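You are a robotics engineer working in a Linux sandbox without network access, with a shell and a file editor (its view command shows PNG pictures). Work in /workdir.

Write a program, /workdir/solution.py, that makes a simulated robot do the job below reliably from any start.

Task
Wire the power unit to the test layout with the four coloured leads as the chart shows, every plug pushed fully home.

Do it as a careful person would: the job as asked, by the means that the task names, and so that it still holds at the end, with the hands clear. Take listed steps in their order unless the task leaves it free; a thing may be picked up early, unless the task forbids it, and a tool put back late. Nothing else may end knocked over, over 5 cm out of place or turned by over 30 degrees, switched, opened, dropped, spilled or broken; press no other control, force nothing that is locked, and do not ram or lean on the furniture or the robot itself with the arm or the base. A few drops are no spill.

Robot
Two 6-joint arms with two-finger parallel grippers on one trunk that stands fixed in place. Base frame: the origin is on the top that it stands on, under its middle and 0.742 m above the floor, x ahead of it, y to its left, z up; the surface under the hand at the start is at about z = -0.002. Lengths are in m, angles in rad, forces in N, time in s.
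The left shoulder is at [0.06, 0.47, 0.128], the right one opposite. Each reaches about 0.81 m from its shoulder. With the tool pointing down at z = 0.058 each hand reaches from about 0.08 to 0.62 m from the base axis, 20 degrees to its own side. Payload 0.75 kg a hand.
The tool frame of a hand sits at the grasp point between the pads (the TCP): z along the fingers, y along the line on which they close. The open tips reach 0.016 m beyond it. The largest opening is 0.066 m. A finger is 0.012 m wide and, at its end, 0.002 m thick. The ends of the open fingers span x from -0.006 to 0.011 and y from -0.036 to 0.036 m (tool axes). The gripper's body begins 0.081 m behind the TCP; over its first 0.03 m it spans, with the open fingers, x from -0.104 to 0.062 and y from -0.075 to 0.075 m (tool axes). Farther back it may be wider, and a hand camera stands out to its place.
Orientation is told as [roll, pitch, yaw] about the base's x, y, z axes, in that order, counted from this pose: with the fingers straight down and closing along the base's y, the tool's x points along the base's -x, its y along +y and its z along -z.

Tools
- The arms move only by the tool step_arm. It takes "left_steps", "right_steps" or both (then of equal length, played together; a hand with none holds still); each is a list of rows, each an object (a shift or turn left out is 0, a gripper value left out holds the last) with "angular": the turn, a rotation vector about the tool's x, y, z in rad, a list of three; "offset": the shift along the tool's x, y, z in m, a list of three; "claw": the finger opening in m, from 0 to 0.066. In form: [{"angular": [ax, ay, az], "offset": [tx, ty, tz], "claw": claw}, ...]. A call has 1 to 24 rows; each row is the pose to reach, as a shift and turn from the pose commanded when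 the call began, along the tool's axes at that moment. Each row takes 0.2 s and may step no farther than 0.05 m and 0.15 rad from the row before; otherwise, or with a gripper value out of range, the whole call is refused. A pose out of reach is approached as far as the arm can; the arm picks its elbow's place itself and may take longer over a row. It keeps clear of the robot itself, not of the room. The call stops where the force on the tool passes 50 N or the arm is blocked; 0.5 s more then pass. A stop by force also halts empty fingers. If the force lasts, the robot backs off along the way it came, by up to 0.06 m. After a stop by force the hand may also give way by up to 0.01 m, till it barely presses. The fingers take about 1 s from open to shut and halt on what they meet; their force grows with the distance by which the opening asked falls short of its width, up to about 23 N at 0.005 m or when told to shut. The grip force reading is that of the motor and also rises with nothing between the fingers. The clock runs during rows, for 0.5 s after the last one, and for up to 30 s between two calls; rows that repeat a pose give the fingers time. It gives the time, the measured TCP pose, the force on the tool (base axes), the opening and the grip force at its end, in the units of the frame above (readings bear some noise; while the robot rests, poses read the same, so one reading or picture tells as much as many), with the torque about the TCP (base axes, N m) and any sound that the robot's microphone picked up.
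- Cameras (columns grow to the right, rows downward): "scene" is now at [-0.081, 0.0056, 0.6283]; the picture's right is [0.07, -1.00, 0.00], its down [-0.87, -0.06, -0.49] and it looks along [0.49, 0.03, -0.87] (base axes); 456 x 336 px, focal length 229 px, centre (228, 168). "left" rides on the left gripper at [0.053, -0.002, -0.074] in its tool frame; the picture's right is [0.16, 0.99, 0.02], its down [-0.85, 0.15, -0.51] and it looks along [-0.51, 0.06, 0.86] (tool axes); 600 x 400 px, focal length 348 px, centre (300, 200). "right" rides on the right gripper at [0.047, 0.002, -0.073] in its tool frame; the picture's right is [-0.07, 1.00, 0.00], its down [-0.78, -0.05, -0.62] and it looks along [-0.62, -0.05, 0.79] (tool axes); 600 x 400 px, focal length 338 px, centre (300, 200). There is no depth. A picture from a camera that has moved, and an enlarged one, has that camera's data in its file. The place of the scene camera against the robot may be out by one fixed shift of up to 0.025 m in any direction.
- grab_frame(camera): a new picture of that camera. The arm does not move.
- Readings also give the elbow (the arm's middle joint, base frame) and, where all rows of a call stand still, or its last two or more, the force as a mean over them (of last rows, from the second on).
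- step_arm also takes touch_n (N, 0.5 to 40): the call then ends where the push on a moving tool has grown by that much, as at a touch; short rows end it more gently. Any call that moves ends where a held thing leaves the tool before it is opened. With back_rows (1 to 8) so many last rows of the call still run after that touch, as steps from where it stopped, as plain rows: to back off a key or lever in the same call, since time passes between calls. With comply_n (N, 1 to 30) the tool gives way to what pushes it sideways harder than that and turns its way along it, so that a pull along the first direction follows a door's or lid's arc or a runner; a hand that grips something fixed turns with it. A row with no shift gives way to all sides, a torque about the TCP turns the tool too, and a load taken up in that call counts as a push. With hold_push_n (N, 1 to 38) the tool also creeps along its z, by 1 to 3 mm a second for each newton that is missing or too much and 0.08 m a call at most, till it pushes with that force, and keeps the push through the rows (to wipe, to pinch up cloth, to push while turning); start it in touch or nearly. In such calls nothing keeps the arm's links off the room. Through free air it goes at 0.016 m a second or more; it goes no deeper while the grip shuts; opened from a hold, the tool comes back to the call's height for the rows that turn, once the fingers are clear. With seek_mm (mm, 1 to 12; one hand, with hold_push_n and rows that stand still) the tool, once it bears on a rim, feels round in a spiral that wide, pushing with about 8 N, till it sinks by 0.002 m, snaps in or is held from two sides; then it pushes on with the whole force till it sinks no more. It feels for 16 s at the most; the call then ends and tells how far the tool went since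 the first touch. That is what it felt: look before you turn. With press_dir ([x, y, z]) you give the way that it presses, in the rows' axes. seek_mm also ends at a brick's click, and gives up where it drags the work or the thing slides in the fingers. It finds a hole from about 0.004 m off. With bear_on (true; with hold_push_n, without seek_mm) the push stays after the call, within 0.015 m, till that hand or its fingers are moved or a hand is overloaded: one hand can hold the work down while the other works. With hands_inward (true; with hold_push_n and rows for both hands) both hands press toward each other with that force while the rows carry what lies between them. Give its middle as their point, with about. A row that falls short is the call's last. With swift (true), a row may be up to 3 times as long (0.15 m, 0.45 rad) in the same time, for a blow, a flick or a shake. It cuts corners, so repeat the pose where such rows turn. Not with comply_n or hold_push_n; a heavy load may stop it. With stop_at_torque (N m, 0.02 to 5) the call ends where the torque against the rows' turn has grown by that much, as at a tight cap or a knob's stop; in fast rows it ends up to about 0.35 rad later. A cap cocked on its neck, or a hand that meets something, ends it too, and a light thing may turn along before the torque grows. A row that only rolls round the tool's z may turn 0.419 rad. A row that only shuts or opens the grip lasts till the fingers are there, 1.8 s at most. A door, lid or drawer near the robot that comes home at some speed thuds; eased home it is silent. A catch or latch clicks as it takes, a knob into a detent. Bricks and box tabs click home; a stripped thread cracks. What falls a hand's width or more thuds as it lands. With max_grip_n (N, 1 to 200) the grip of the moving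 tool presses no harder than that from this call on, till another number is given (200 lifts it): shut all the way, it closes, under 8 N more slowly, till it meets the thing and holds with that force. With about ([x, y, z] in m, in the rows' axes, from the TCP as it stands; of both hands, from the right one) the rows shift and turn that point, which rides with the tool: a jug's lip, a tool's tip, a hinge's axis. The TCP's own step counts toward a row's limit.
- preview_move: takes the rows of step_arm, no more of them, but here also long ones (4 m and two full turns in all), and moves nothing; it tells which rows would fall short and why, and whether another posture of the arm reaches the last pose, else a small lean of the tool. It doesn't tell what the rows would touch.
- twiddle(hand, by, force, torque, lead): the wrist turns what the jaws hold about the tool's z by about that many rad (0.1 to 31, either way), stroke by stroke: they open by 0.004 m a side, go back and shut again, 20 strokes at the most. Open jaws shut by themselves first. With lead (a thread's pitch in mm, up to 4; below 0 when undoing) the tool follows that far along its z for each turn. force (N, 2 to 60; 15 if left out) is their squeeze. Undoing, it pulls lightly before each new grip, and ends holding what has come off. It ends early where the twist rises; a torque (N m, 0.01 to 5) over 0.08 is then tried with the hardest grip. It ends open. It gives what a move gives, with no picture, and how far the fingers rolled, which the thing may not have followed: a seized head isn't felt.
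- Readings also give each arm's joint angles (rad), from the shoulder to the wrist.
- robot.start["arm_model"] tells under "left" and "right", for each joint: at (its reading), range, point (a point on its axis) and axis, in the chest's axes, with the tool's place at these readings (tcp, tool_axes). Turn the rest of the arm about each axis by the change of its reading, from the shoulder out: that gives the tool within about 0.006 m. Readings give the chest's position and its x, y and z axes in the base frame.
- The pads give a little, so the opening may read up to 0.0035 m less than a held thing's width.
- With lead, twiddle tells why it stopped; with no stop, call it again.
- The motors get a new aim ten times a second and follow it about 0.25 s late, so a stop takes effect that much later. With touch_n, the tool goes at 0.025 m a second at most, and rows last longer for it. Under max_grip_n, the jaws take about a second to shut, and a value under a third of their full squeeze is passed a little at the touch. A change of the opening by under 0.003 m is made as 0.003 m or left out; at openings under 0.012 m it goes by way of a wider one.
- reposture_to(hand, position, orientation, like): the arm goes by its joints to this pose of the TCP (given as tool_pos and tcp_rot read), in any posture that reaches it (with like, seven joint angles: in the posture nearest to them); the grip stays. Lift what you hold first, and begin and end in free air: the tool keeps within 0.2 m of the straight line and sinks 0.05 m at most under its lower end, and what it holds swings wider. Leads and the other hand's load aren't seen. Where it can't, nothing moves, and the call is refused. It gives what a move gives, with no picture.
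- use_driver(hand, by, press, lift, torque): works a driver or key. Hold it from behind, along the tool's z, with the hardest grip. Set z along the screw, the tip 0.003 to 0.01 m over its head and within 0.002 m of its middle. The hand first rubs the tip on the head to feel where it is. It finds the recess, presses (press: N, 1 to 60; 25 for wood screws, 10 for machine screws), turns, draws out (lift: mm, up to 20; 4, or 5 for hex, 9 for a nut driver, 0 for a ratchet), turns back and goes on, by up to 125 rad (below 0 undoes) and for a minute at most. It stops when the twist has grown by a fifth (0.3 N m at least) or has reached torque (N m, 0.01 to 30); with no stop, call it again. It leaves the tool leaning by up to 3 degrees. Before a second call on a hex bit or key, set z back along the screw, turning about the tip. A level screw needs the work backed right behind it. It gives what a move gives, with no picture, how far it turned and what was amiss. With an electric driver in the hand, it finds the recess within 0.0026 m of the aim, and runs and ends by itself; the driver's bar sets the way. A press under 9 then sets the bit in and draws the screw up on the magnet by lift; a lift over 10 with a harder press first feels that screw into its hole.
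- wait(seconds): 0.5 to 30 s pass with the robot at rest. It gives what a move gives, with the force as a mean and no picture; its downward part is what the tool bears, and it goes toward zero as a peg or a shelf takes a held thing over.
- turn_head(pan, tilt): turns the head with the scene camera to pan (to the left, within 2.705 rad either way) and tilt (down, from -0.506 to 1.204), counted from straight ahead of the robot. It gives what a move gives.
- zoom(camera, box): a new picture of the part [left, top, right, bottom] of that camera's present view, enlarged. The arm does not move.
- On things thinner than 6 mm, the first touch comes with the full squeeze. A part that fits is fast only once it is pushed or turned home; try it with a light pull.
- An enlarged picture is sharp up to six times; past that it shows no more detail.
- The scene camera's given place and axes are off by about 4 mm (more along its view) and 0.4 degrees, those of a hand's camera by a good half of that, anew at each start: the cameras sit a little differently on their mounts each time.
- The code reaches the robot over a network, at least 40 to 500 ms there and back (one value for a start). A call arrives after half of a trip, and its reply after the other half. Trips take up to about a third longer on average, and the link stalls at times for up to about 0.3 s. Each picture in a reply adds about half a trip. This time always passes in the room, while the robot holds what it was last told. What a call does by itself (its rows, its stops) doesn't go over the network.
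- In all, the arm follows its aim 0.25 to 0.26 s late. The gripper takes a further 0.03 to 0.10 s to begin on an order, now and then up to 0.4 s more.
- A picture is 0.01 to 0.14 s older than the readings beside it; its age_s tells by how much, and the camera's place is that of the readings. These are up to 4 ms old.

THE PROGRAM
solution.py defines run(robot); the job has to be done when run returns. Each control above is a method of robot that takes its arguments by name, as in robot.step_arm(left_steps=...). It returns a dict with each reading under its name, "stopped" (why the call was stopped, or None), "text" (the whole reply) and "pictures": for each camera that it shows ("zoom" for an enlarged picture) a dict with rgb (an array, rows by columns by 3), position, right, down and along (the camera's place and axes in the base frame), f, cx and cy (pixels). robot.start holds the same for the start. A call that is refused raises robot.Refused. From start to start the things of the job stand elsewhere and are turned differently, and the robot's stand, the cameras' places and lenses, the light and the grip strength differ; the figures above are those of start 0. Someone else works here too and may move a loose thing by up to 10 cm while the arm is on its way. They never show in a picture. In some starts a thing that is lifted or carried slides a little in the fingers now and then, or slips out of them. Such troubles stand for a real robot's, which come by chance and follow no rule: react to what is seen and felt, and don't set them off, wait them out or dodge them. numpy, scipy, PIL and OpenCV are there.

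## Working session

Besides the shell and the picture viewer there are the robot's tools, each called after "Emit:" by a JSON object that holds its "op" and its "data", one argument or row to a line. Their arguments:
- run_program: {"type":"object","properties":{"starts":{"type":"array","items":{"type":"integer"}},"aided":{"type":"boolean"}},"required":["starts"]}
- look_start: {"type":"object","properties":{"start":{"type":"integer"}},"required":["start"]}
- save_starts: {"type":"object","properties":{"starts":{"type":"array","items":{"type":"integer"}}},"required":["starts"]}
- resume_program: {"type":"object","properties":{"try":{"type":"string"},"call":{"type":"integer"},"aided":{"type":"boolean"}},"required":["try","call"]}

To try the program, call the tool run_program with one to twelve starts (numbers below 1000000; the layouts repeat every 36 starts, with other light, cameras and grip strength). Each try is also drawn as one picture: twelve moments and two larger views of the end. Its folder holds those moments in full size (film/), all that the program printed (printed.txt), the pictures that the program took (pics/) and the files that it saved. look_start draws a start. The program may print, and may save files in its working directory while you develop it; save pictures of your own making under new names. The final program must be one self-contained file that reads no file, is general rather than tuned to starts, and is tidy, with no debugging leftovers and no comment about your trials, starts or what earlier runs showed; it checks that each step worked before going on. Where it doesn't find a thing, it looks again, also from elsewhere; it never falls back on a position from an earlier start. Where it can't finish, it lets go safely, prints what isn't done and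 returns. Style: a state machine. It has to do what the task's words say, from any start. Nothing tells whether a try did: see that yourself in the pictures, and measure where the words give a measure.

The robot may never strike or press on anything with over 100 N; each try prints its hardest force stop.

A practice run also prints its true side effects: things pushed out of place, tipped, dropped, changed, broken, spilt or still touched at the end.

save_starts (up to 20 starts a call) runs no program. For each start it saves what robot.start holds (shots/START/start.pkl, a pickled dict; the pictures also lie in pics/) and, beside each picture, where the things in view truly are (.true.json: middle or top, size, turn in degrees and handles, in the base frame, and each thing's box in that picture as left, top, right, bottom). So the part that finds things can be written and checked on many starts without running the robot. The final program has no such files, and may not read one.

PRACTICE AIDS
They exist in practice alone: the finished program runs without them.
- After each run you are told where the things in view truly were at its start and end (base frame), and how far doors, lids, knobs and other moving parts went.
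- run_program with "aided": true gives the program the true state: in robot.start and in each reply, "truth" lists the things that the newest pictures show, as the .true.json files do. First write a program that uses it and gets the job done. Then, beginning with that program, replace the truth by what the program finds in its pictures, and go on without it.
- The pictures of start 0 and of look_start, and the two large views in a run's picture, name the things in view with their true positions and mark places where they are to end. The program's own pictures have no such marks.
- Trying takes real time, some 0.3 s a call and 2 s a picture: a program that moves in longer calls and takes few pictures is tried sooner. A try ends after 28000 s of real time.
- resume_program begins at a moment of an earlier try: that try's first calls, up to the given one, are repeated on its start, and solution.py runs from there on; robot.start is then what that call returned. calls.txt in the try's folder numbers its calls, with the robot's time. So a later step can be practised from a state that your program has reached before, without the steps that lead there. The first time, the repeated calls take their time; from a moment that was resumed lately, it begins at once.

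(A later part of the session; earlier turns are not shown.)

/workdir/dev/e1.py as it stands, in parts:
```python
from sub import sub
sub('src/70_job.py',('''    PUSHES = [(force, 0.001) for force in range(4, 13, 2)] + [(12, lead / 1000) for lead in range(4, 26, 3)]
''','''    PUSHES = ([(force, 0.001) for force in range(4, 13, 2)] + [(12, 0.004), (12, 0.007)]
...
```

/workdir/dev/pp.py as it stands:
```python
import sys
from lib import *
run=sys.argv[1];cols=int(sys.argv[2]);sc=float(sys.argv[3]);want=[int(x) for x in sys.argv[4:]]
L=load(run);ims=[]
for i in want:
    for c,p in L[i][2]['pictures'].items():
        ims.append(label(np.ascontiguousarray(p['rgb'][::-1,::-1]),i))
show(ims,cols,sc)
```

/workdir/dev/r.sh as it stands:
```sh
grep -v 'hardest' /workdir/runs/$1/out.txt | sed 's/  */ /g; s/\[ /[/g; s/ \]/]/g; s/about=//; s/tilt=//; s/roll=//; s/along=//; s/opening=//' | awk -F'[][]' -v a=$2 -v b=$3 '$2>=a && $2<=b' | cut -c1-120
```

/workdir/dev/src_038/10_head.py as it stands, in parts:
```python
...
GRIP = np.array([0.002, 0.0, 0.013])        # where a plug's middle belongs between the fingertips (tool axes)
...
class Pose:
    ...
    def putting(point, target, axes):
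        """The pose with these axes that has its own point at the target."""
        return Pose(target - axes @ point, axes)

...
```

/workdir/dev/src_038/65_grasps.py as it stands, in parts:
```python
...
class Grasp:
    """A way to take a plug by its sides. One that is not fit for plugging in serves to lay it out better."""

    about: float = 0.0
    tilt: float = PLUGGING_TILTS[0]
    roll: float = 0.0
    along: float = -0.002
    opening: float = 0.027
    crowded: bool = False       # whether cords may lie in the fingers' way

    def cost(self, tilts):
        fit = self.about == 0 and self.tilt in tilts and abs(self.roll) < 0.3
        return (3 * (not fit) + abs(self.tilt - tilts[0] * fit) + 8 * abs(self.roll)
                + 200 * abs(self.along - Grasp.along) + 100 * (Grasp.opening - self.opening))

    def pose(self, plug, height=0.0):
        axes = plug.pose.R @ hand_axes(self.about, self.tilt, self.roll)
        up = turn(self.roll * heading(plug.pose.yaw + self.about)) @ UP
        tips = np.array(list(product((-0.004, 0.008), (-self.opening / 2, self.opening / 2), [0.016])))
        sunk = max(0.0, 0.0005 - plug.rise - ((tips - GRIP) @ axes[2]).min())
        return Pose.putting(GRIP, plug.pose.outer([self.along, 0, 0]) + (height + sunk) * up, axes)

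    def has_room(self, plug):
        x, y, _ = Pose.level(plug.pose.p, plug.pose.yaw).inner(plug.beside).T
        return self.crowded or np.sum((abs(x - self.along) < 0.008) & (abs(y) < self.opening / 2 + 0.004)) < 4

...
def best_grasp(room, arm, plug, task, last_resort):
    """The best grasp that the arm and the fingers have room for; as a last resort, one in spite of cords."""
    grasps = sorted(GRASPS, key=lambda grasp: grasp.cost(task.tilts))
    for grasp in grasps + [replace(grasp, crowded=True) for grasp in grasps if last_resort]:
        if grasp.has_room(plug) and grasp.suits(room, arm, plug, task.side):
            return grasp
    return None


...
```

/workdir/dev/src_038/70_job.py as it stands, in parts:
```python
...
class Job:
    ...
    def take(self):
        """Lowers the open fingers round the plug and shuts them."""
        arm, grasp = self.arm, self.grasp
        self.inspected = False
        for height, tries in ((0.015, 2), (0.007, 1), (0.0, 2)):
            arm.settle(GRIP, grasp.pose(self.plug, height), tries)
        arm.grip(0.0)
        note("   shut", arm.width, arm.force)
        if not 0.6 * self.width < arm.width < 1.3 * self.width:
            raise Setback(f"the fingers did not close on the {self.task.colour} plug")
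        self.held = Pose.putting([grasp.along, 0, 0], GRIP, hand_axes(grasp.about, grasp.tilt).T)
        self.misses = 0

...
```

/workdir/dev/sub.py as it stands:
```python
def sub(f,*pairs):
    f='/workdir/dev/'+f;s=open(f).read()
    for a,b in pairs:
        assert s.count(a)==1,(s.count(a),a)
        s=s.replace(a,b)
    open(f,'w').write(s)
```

View /workdir/runs/042_start204/film.png

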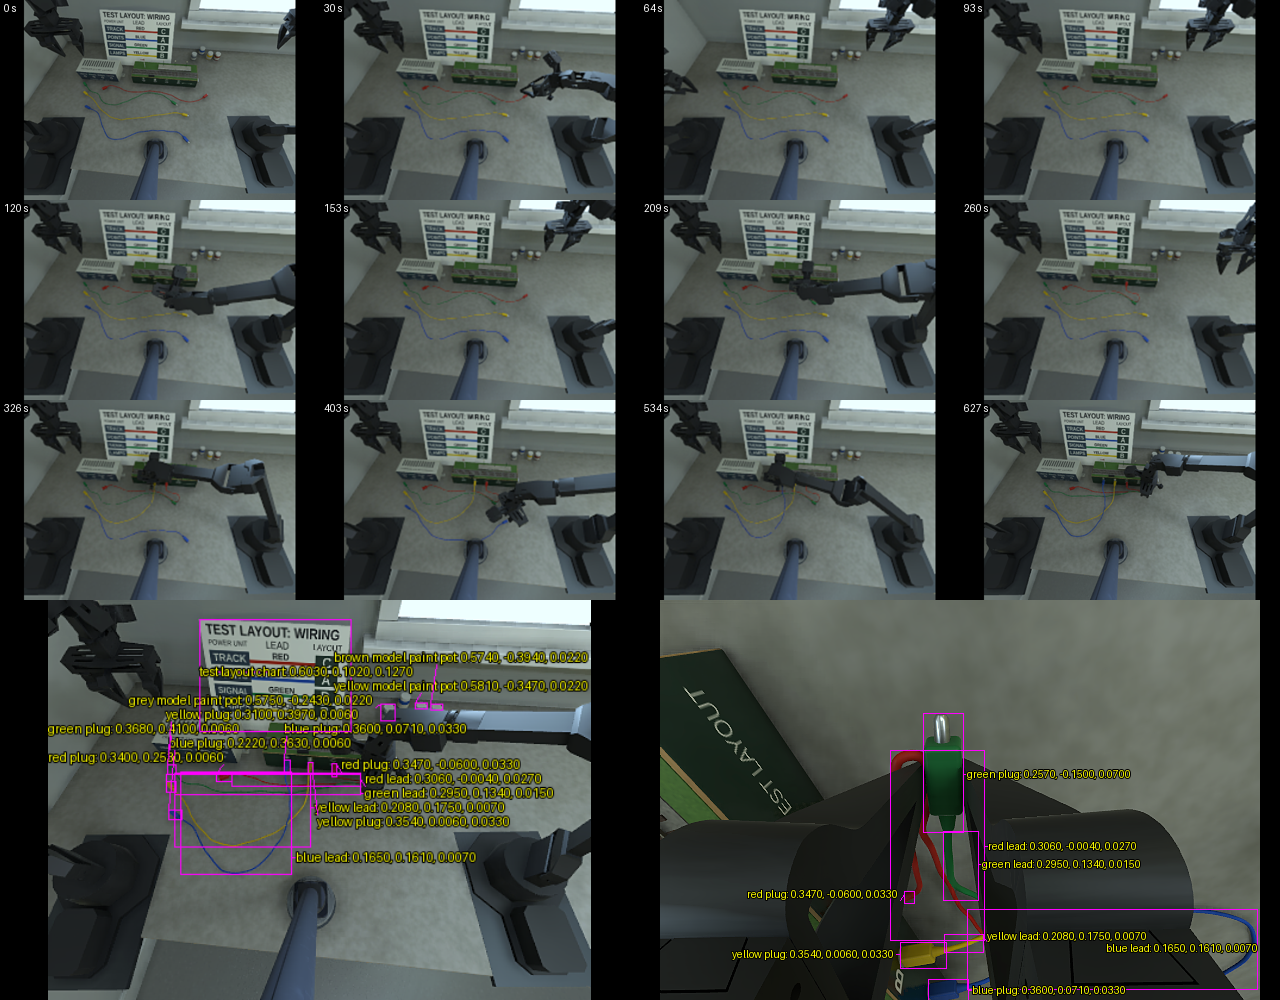

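```bash
cd /workdir/dev; cat > /tmp/e.py <<'E'
from sub import sub
sub('src/65_grasps.py',
("    crowded: bool = False       # whether cords may lie in the fingers' way\n","    raised: float = 0.0         # a raised grasp takes only the plug's upper edge, above any cords beside it\n"),
("(height + sunk) * up, axes)","(height + max(sunk, self.raised)) * up, axes)"),
("return self.crowded or np.sum(","return self.raised or np.sum("),
("[replace(grasp, crowded=True) for grasp in grasps if last_resort]","[replace(grasp, raised=0.005, opening=0.019) for grasp in grasps if last_resort]"))
sub('src/70_job.py',("Pose.putting([grasp.along, 0, 0], GRIP,","Pose.putting([grasp.along, 0, grasp.raised], GRIP,"))
E
python3 - < /tmp/e.py; python3 resume.py 038_start204 352 scan_bench green right "j.scan_bench();j.task.attempts=5;j.choose();note(j.grasp);j.scan_bench=j.approach;j.stop=j.begin_round"
```

```text
(no output)
```

Emit:
{"op": "resume_program", "data": {
  "try": "038_start204",
  "call": 352
}}

```text
start 204: the program ran to its end; ended at 640 s after 31 calls; force stops 0; side effects: none; picture: runs/043_start204/film.png
truly, at the start (base frame, m): red lead middle [0.305, 0.011, 0.003]; red plug middle [0.343, 0.296, 0.006], turned -125.0 degrees; red plug middle [0.284, -0.271, 0.006], turned 61.0 degrees; blue lead middle [0.102, 0.128, 0.002]; blue plug middle [0.221, 0.361, 0.006], turned 13.0 degrees; blue plug middle [0.051, -0.14, 0.006], turned 104.0 degrees; green lead middle [0.284, 0.169, 0.002]; green plug middle [0.372, 0.416, 0.006], turned 98.0 degrees; green plug middle [0.243, -0.095, 0.006], turned 24.0 degrees; yellow lead middle [0.19, 0.142, 0.002]; yellow plug middle [0.309, 0.396, 0.006], turned 16.0 degrees; yellow plug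 middle [0.174, -0.147, 0.006], turned 130.0 degrees; brown model paint pot middle [0.574, -0.394, 0.022], turned -122.0 degrees; test layout chart middle [0.603, 0.102, 0.127], turned -96.0 degrees; yellow model paint pot middle [0.581, -0.347, 0.022], turned -90.0 degrees
truly, at the end (base frame, m): red lead middle [0.321, 0.058, 0.006]; red plug middle [0.325, 0.28, 0.006], turned -64.0 degrees; red plug middle [0.347, -0.058, 0.033], turned -145.0 degrees; blue lead middle [0.165, 0.161, 0.007]; blue plug middle [0.222, 0.363, 0.006], turned 27.0 degrees; blue plug middle [0.36, 0.071, 0.033], turned -111.0 degrees; green lead middle [0.279, -0.044, 0.007]; green plug middle [0.296, 0.252, 0.006], turned 133.0 degrees; green plug middle [0.305, -0.337, 0.006], turned 58.0 degrees; yellow lead middle [0.208, 0.175, 0.007]; yellow plug middle [0.31, 0.397, 0.006], turned 171.0 degrees; yellow plug middle [0.354, 0.006, 0.033], turned -165.0 degrees; brown model paint pot middle [0.574, -0.394, 0.022], turned -122.0 degrees; yellow model paint pot middle [0.581, -0.347, 0.022], turned -90.0 degrees; grey model paint pot middle [0.575, -0.243, 0.022], turned 43.0 degrees; blue model paint pot middle [0.627, -0.305, 0.022], turned -30.0 degrees
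```

```bash
cd /workdir/dev; sh r.sh 043_start204 0 40; python3 pp.py 043_start204 3 1 17 19 27
```

```text
[6] spot green [0.245 -0.098 0.005] green [245.4 -98.9 6.6] ypr [-131. -0.2 -0.6] w 12.49 m 1.00
[14] option green Grasp(3.141592653589793, 0.0, 0, -0.002, 0.019, raised=0.005)
[14] Grasp(3.141592653589793, 0.0, 0, -0.002, 0.019, raised=0.005)
[14] == approach
[17] seen green [245.9 -99.1 6.3] ypr [-130.6 0.3 1.4] w 12.43 m 1.00
[19] seen green [245.8 -99.1 6.5] ypr [-130.9 -0.6 0.9] w 12.48 m 0.93
[19] both green [245.9 -99.1 6.4] ypr [-130.8 0.3 1.1] w 12.44 m 0.93 bench 0.0003
[19] == pick_up
[20] settle [-0.4 -0.4 -0.1] [-1. -2. 0.] 0.2
[21] settle [-0. -0.3 -0.1] [-0. -2. 0.] 0.7
[22] settle [0.8 0.1 0.6] [0. 0. 1.] 0.2
[23] shut 0.0112 [-0.42 -0.1 2.18]
[25] held green [-0.8 -0.7 -4.7] ypr [-179.9 -3.1 -0.7] w 12.45 m 0.81 0.0112
[25] == lay_down
[25] lay at [0.305 -0.34 0.0064] -1.1
[28] settle [0.1 0.6 0.7] [0. 0. 1.] 0.5
[28] == let_go
[31] cpu 1.924719826
```

View /workdir/tmp/m.png

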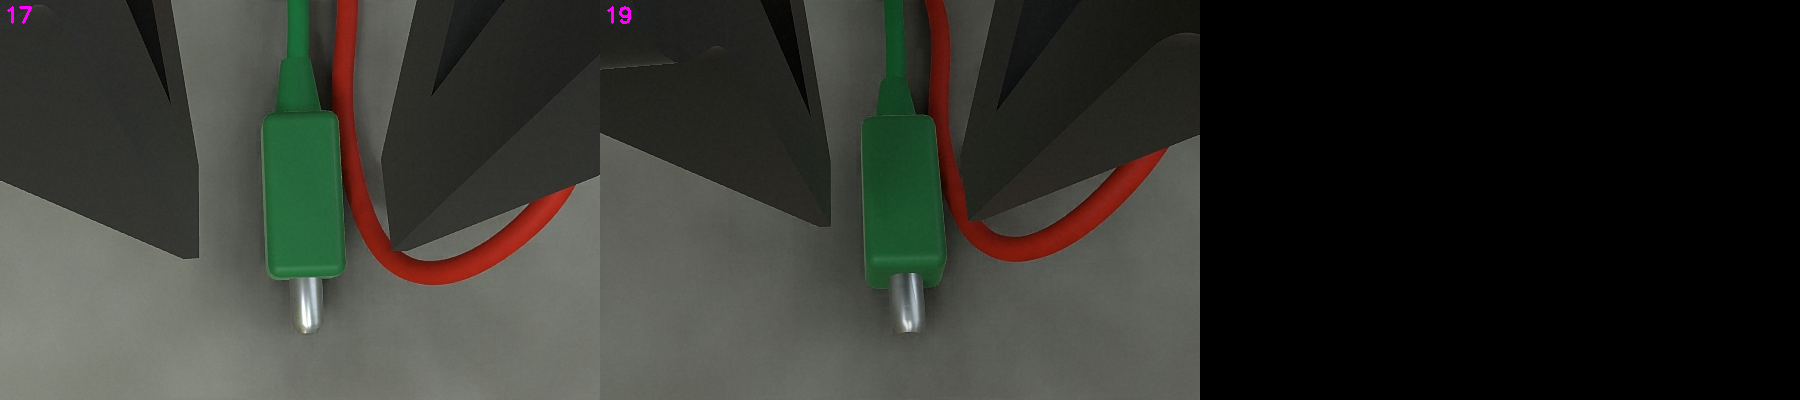

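```bash
cd /workdir/runs; for r in 02[5-9]* 03[0-8]*; do [ -f $r/out.txt ] && awk -v r=$r '/ drag \[/{d=$0} /shut/&&d{print r, d, "->", $3; d=""}' $r/out.txt; done | sed 's/  */ /g' | cut -c1-120 | tail -60
```

```text
031_start152 [536] drag [0.1761 0.3147 0.0144] [0.3431 0.3228 0.0416] -> 0.0023
031_start152 [563] drag [0.3266 0.3298 0.0144] [0.2698 0.3112 0.0416] -> 0.003
031_start152 [595] drag [0.3053 0.3096 0.0144] [0.229 0.2602 0.0416] -> 0.0026
031_start158 [516] drag [0.1076 0.3083 0.0075] [0.145 0.1864 0.0341] -> 0.0024
031_start171 [112] drag [0.3074 0.0216 0.0097] [0.2332 0.0215 0.0367] -> 0.0025
031_start171 [248] drag [ 0.2657 -0.0253 0.0108] [ 0.2179 -0.1682 0.0384] -> 0.0023
031_start171 [277] drag [ 0.2016 -0.0367 0.0121] [0.2778 0.0475 0.0398] -> 0.0023
031_start171 [350] drag [0.2032 0.0705 0.0131] [0.257 0.1261 0.0402] -> 0.0023
031_start171 [548] drag [0.1499 0.335 0.0128] [0.2843 0.0072 0.0398] -> 0.0023
031_start171 [579] drag [0.2755 0.1158 0.0115] [ 0.2313 -0.0408 0.0385] -> 0.0023
031_start171 [614] drag [0.1945 0.0353 0.0118] [ 0.2332 -0.0415 0.0388] -> 0.0
031_start171 [645] drag [0.1989 0.0457 0.0118] [ 0.1374 -0.0213 0.0389] -> 0.0028
031_start171 [675] drag [0.1804 0.0021 0.0118] [ 0.157 -0.0595 0.0387] -> 0.0
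031_start171 [711] drag [0.259 0.0124 0.0118] [-0.0296 0.1853 0.0408] -> 0.0016
031_start171 [861] drag [0.1277 0.0028 0.0116] [ 0.1919 -0.1044 0.0369] -> 0.003
036_start180 [389] drag [ 0.2963 -0.093 0.0135] [ 0.227 -0.2358 0.0412] -> 0.0016
036_start180 [561] drag [ 0.2596 -0.2557 0.0136] [ 0.3186 -0.3615 0.0407] -> 0.0016
036_start181 [381] drag [ 0.3205 -0.3739 0.0055] [ 0.2893 -0.329 0.0326] -> 0.0021
036_start182 [251] drag [ 0.3306 -0.1057 0.0118] [ 0.2754 -0.2472 0.0386] -> 0.0023
036_start182 [318] drag [ 0.3 -0.2354 0.0119] [ 0.2723 -0.2782 0.0387] -> 0.0021
036_start182 [349] drag [ 0.2794 -0.2764 0.0119] [ 0.3348 -0.3422 0.0389] -> 0.0021
036_start182 [426] drag [ 0.1917 -0.3445 0.0108] [ 0.3195 -0.2764 0.038 ] -> 0.0029
036_start182 [491] drag [ 0.3569 -0.003 0.0121] [ 0.314 -0.135 0.0394] -> 0.0021
036_start184 [350] drag [ 0.3142 -0.1041 0.0093] [ 0.1414 -0.1895 0.0308] -> 0.0016
036_start184 [383] drag [ 0.2487 -0.1161 0.0093] [ 0.2048 -0.0113 0.0365] -> 0.0
036_start184 [410] drag [ 0.2523 -0.1466 0.0093] [0.181 0.017 0.038] -> 0.0016
036_start184 [774] drag [0.301 0.2359 0.0079] [0.3117 0.1004 0.0349] -> 0.0018
036_start184 [880] drag [0.2142 0.1725 0.0077] [0.3312 0.0808 0.0392] -> 0.0024
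036_start184 [913] drag [0.3158 0.1873 0.0077] [0.2249 0.1103 0.0287] -> 0.0022
036_start185 [247] drag [ 0.2444 -0.0714 0.0095] [ 0.1402 -0.1768 0.0369] -> 0.0015
036_start185 [333] drag [ 0.1998 -0.1548 0.0096] [ 0.2583 -0.0406 0.0367] -> 0.0012
036_start185 [574] drag [0.253 0.0783 0.0099] [ 0.1436 -0.065 0.0376] -> 0.0021
036_start185 [603] drag [0.2581 0.1007 0.0099] [ 0.3158 -0.0028 0.0377] -> 0.0021
036_start185 [633] drag [0.3236 0.0479 0.0109] [0.2321 0.1333 0.0383] -> 0.0019
036_start185 [664] drag [0.2445 0.1241 0.0099] [0.2633 0.033 0.0374] -> 0.0018
036_start186 [274] drag [ 0.2909 -0.1731 0.012 ] [ 0.2738 -0.1217 0.0393] -> 0.0016
036_start186 [687] drag [0.2375 0.2012 0.012 ] [0.1385 0.1988 0.0393] -> 0.0018
038_start199 [502] drag [0.2701 0.1889 0.0069] [0.2911 0.39 0.0352] -> 0.0025
038_start204 [363] drag [0.2663 0.1374 0.0161] [ 0.2425 -0.409 0.0437] -> 0.0017
038_start204 [394] drag [ 0.2643 -0.1662 0.0165] [ 0.2469 -0.2323 0.0437] -> 0.0
038_start204 [422] drag [ 0.2681 -0.1634 0.0165] [ 0.2231 -0.2095 0.0424] -> 0.0
038_start204 [450] drag [ 0.2775 -0.158 0.0165] [ 0.2249 -0.2025 0.0437] -> 0.0
038_start204 [479] drag [ 0.2788 -0.1576 0.0165] [ 0.2215 -0.1985 0.0436] -> 0.0
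038_start204 [546] drag [ 0.2205 -0.1918 0.0166] [ 0.1716 -0.1212 0.0393] -> 0.0027
038_start204 [866] drag [0.3245 0.0355 0.017 ] [0.147 0.0688 0.0444] -> 0.0
038_start204 [914] drag [0.313 0.0324 0.0152] [0.3077 0.1674 0.0428] -> 0.0
038_start204 [957] drag [0.318 0.0425 0.0161] [0.2975 0.1547 0.0436] -> 0.0
038_start204 [1001] drag [0.3093 0.039 0.0169] [0.1476 0.1197 0.0443] -> 0.001
038_start204 [1051] drag [0.3041 0.0433 0.0161] [0.3065 0.1554 0.0437] -> 0.0
038_start204 [1093] drag [0.309 0.0476 0.0174] [0.1479 0.0803 0.0448] -> 0.0
038_start204 [1143] drag [0.3073 0.0442 0.0173] [0.149 0.0614 0.0447] -> 0.0
038_start204 [1190] drag [0.3116 0.0364 0.017 ] [0.1471 0.0664 0.0444] -> 0.0
038_start204 [1239] drag [0.305 0.0352 0.017 ] [0.1466 0.0669 0.0444] -> 0.0007
038_start204 [1284] drag [0.3135 0.0354 0.017 ] [0.1618 0.0673 0.0444] -> 0.0
038_start204 [1329] drag [0.3067 0.0376 0.0164] [0.1601 0.0499 0.0439] -> 0.0007
038_start204 [1374] drag [0.3075 0.0383 0.0161] [0.3046 0.1574 0.0437] -> 0.0003
038_start204 [1421] drag [0.3078 0.0377 0.0169] [0.1458 0.0998 0.0443] -> 0.0
038_start204 [1466] drag [0.3125 0.0339 0.017 ] [0.1443 0.0655 0.0444] -> 0.0
038_start205 [473] drag [0.3735 0.2874 0.0083] [0.2491 0.1902 0.0357] -> 0.0
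038_start205 [498] drag [0.3748 0.2874 0.0083] [0.249 0.1909 0.0357] -> 0.0016
```

```bash
cd /workdir/dev; sh r.sh 038_start204 830 884 | grep -v settle; cat > ../solution.py <<'E'
def run(robot):
    robot.grab_frame(camera="left")
    robot.grab_frame(camera="scene")
E
```

```text
[832] seat green [-0.1 -0.2 -0.] gap -0.47 1.0
[832] == begin_round left ('green', 'power unit')
[832] == scan_bench left ('green', 'power unit')
[842] == choose left ('green', 'power unit')
[842] == begin_round left ('green', 'power unit')
[842] == scan_bench left ('green', 'power unit')
[846] spot blue [0.17 -0.394 0.005] blue [164.7 -393.4 6.9] ypr [-170.9 -0.6 -2.6] w 12.60 m 0.99
[855] spot blue [0.334 0.035 0.005] None
[855] == choose right ('green', 'power unit')
[855] == begin_round right ('green', 'power unit')
[855] == scan_bench right ('green', 'power unit')
[866] == choose left ('green', 'power unit')
[866] option blue None
[866] == drag_clear left ('blue', 'power unit')
[866] drag [0.3245 0.0355 0.017] [0.147 0.0688 0.0444]
[876] shut 0.0 [0.42 -0.74 0.76]
[876] drag_clear: the fingers did not close on the blue cord
[876] == let_go left ('blue', 'power unit')
[879] == begin_round left ('blue', 'power unit')
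[879] == scan_bench left ('blue', 'power unit')
```

Emit:
{"op": "resume_program", "data": {
  "try": "038_start204",
  "call": 876
}}

```text
start 204: the program ran to its end; ended at 1435 s after 2 calls; force stops 0; side effects: wr blue lead is still touched; picture: runs/044_start204/film.png
truly, at the start (base frame, m): red lead middle [0.305, 0.011, 0.003]; red plug middle [0.343, 0.296, 0.006], turned -125.0 degrees; red plug middle [0.284, -0.271, 0.006], turned 61.0 degrees; blue lead middle [0.102, 0.128, 0.002]; blue plug middle [0.221, 0.361, 0.006], turned 13.0 degrees; blue plug middle [0.051, -0.14, 0.006], turned 104.0 degrees; green lead middle [0.284, 0.169, 0.002]; green plug middle [0.372, 0.416, 0.006], turned 98.0 degrees; green plug middle [0.243, -0.095, 0.006], turned 24.0 degrees; yellow lead middle [0.19, 0.142, 0.002]; yellow plug middle [0.309, 0.396, 0.006], turned 16.0 degrees; yellow plug middle [0.174, -0.147, 0.006], turned 130.0 degrees; brown model paint pot middle [0.574, -0.394, 0.022], turned -122.0 degrees; test layout chart middle [0.603, 0.102, 0.127], turned -96.0 degrees; yellow model paint pot middle [0.581, -0.347, 0.022], turned -90.0 degrees
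truly, at the end (base frame, m): red lead middle [0.299, 0.174, 0.01]; red plug middle [0.395, 0.412, 0.033], turned 5.0 degrees; red plug middle [0.347, -0.058, 0.032], turned -22.0 degrees; blue lead middle [0.293, -0.172, 0.009]; blue plug middle [0.166, -0.391, 0.006], turned 107.0 degrees; blue plug middle [0.36, 0.07, 0.032], turned -32.0 degrees; green lead middle [0.265, 0.086, 0.018]; green plug middle [0.384, 0.309, 0.033], turned -5.0 degrees; green plug middle [0.34, -0.123, 0.032], turned -32.0 degrees; yellow lead middle [0.26, 0.087, 0.01]; yellow plug middle [0.379, 0.258, 0.033], turned 8.0 degrees; yellow plug middle [0.354, 0.006, 0.032], turned -54.0 degrees; test layout chart middle [0.603, 0.102, 0.127], turned -96.0 degrees; yellow model paint pot middle [0.581, -0.347, 0.022], turned -90.0 degrees; brown model paint pot middle [0.574, -0.394, 0.022], turned -122.0 degrees; grey model paint pot middle [0.575, -0.243, 0.022], turned 43.0 degrees
```

Emit:
{"op": "resume_program", "data": {
  "try": "038_start204",
  "call": 406
}}

```text
start 204: the program ran to its end; ended at 690 s after 2 calls; force stops 0; side effects: wr green lead is still touched; picture: runs/045_start204/film.png
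truly, at the start (base frame, m): red lead middle [0.305, 0.011, 0.003]; red plug middle [0.343, 0.296, 0.006], turned -125.0 degrees; red plug middle [0.284, -0.271, 0.006], turned 61.0 degrees; blue lead middle [0.102, 0.128, 0.002]; blue plug middle [0.221, 0.361, 0.006], turned 13.0 degrees; blue plug middle [0.051, -0.14, 0.006], turned 104.0 degrees; green lead middle [0.284, 0.169, 0.002]; green plug middle [0.372, 0.416, 0.006], turned 98.0 degrees; green plug middle [0.243, -0.095, 0.006], turned 24.0 degrees; yellow lead middle [0.19, 0.142, 0.002]; yellow plug middle [0.309, 0.396, 0.006], turned 16.0 degrees; yellow plug middle [0.174, -0.147, 0.006], turned 130.0 degrees; brown model paint pot middle [0.574, -0.394, 0.022], turned -122.0 degrees; test layout chart middle [0.603, 0.102, 0.127], turned -96.0 degrees; yellow model paint pot middle [0.581, -0.347, 0.022], turned -90.0 degrees
truly, at the end (base frame, m): red lead middle [0.321, 0.042, 0.006]; red plug middle [0.344, 0.299, 0.006], turned -105.0 degrees; red plug middle [0.347, -0.059, 0.033], turned -137.0 degrees; blue lead middle [0.293, -0.186, 0.011]; blue plug middle [0.166, -0.393, 0.006], turned 109.0 degrees; blue plug middle [0.36, 0.07, 0.032], turned -93.0 degrees; green lead middle [0.238, -0.248, 0.005]; green plug middle [0.252, -0.079, 0.006], turned 61.0 degrees; green plug middle [0.276, -0.123, 0.01], turned 168.0 degrees; yellow lead middle [0.256, -0.002, 0.008]; yellow plug middle [0.273, 0.227, 0.006], turned 153.0 degrees; yellow plug middle [0.354, 0.006, 0.032], turned -95.0 degrees; grey model paint pot middle [0.575, -0.243, 0.022], turned 43.0 degrees; yellow model paint pot middle [0.581, -0.347, 0.022], turned -90.0 degrees; test layout chart middle [0.603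, 0.102, 0.127], turned -96.0 degrees; brown model paint pot middle [0.574, -0.394, 0.022], turned -122.0 degrees
```

```bash
cd /workdir; ls runs/044*/pics runs/045*/pics runs/045*/film; python3 - <<'E'
import cv2,glob,numpy as np
a=[cv2.imread(f)[600:1000] for f in ('runs/044_start204/film.png','runs/045_start204/film.png')]
cv2.imwrite('tmp/m.png',np.vstack(a))
E
```

```text
runs/044_start204/pics:
941_left.json
941_left.png
942_scene.json
942_scene.png

runs/045_start204/film:
00_582s.png
01_582s.png
02_613s.png
03_613s.png
04_647s.png
05_647s.png
06_682s.png
07_682s.png
08_690s.png
09_690s.png
10_690s.png
11_690s.png

runs/045_start204/pics:
457_left.json
457_left.png
458_scene.json
458_scene.png
```

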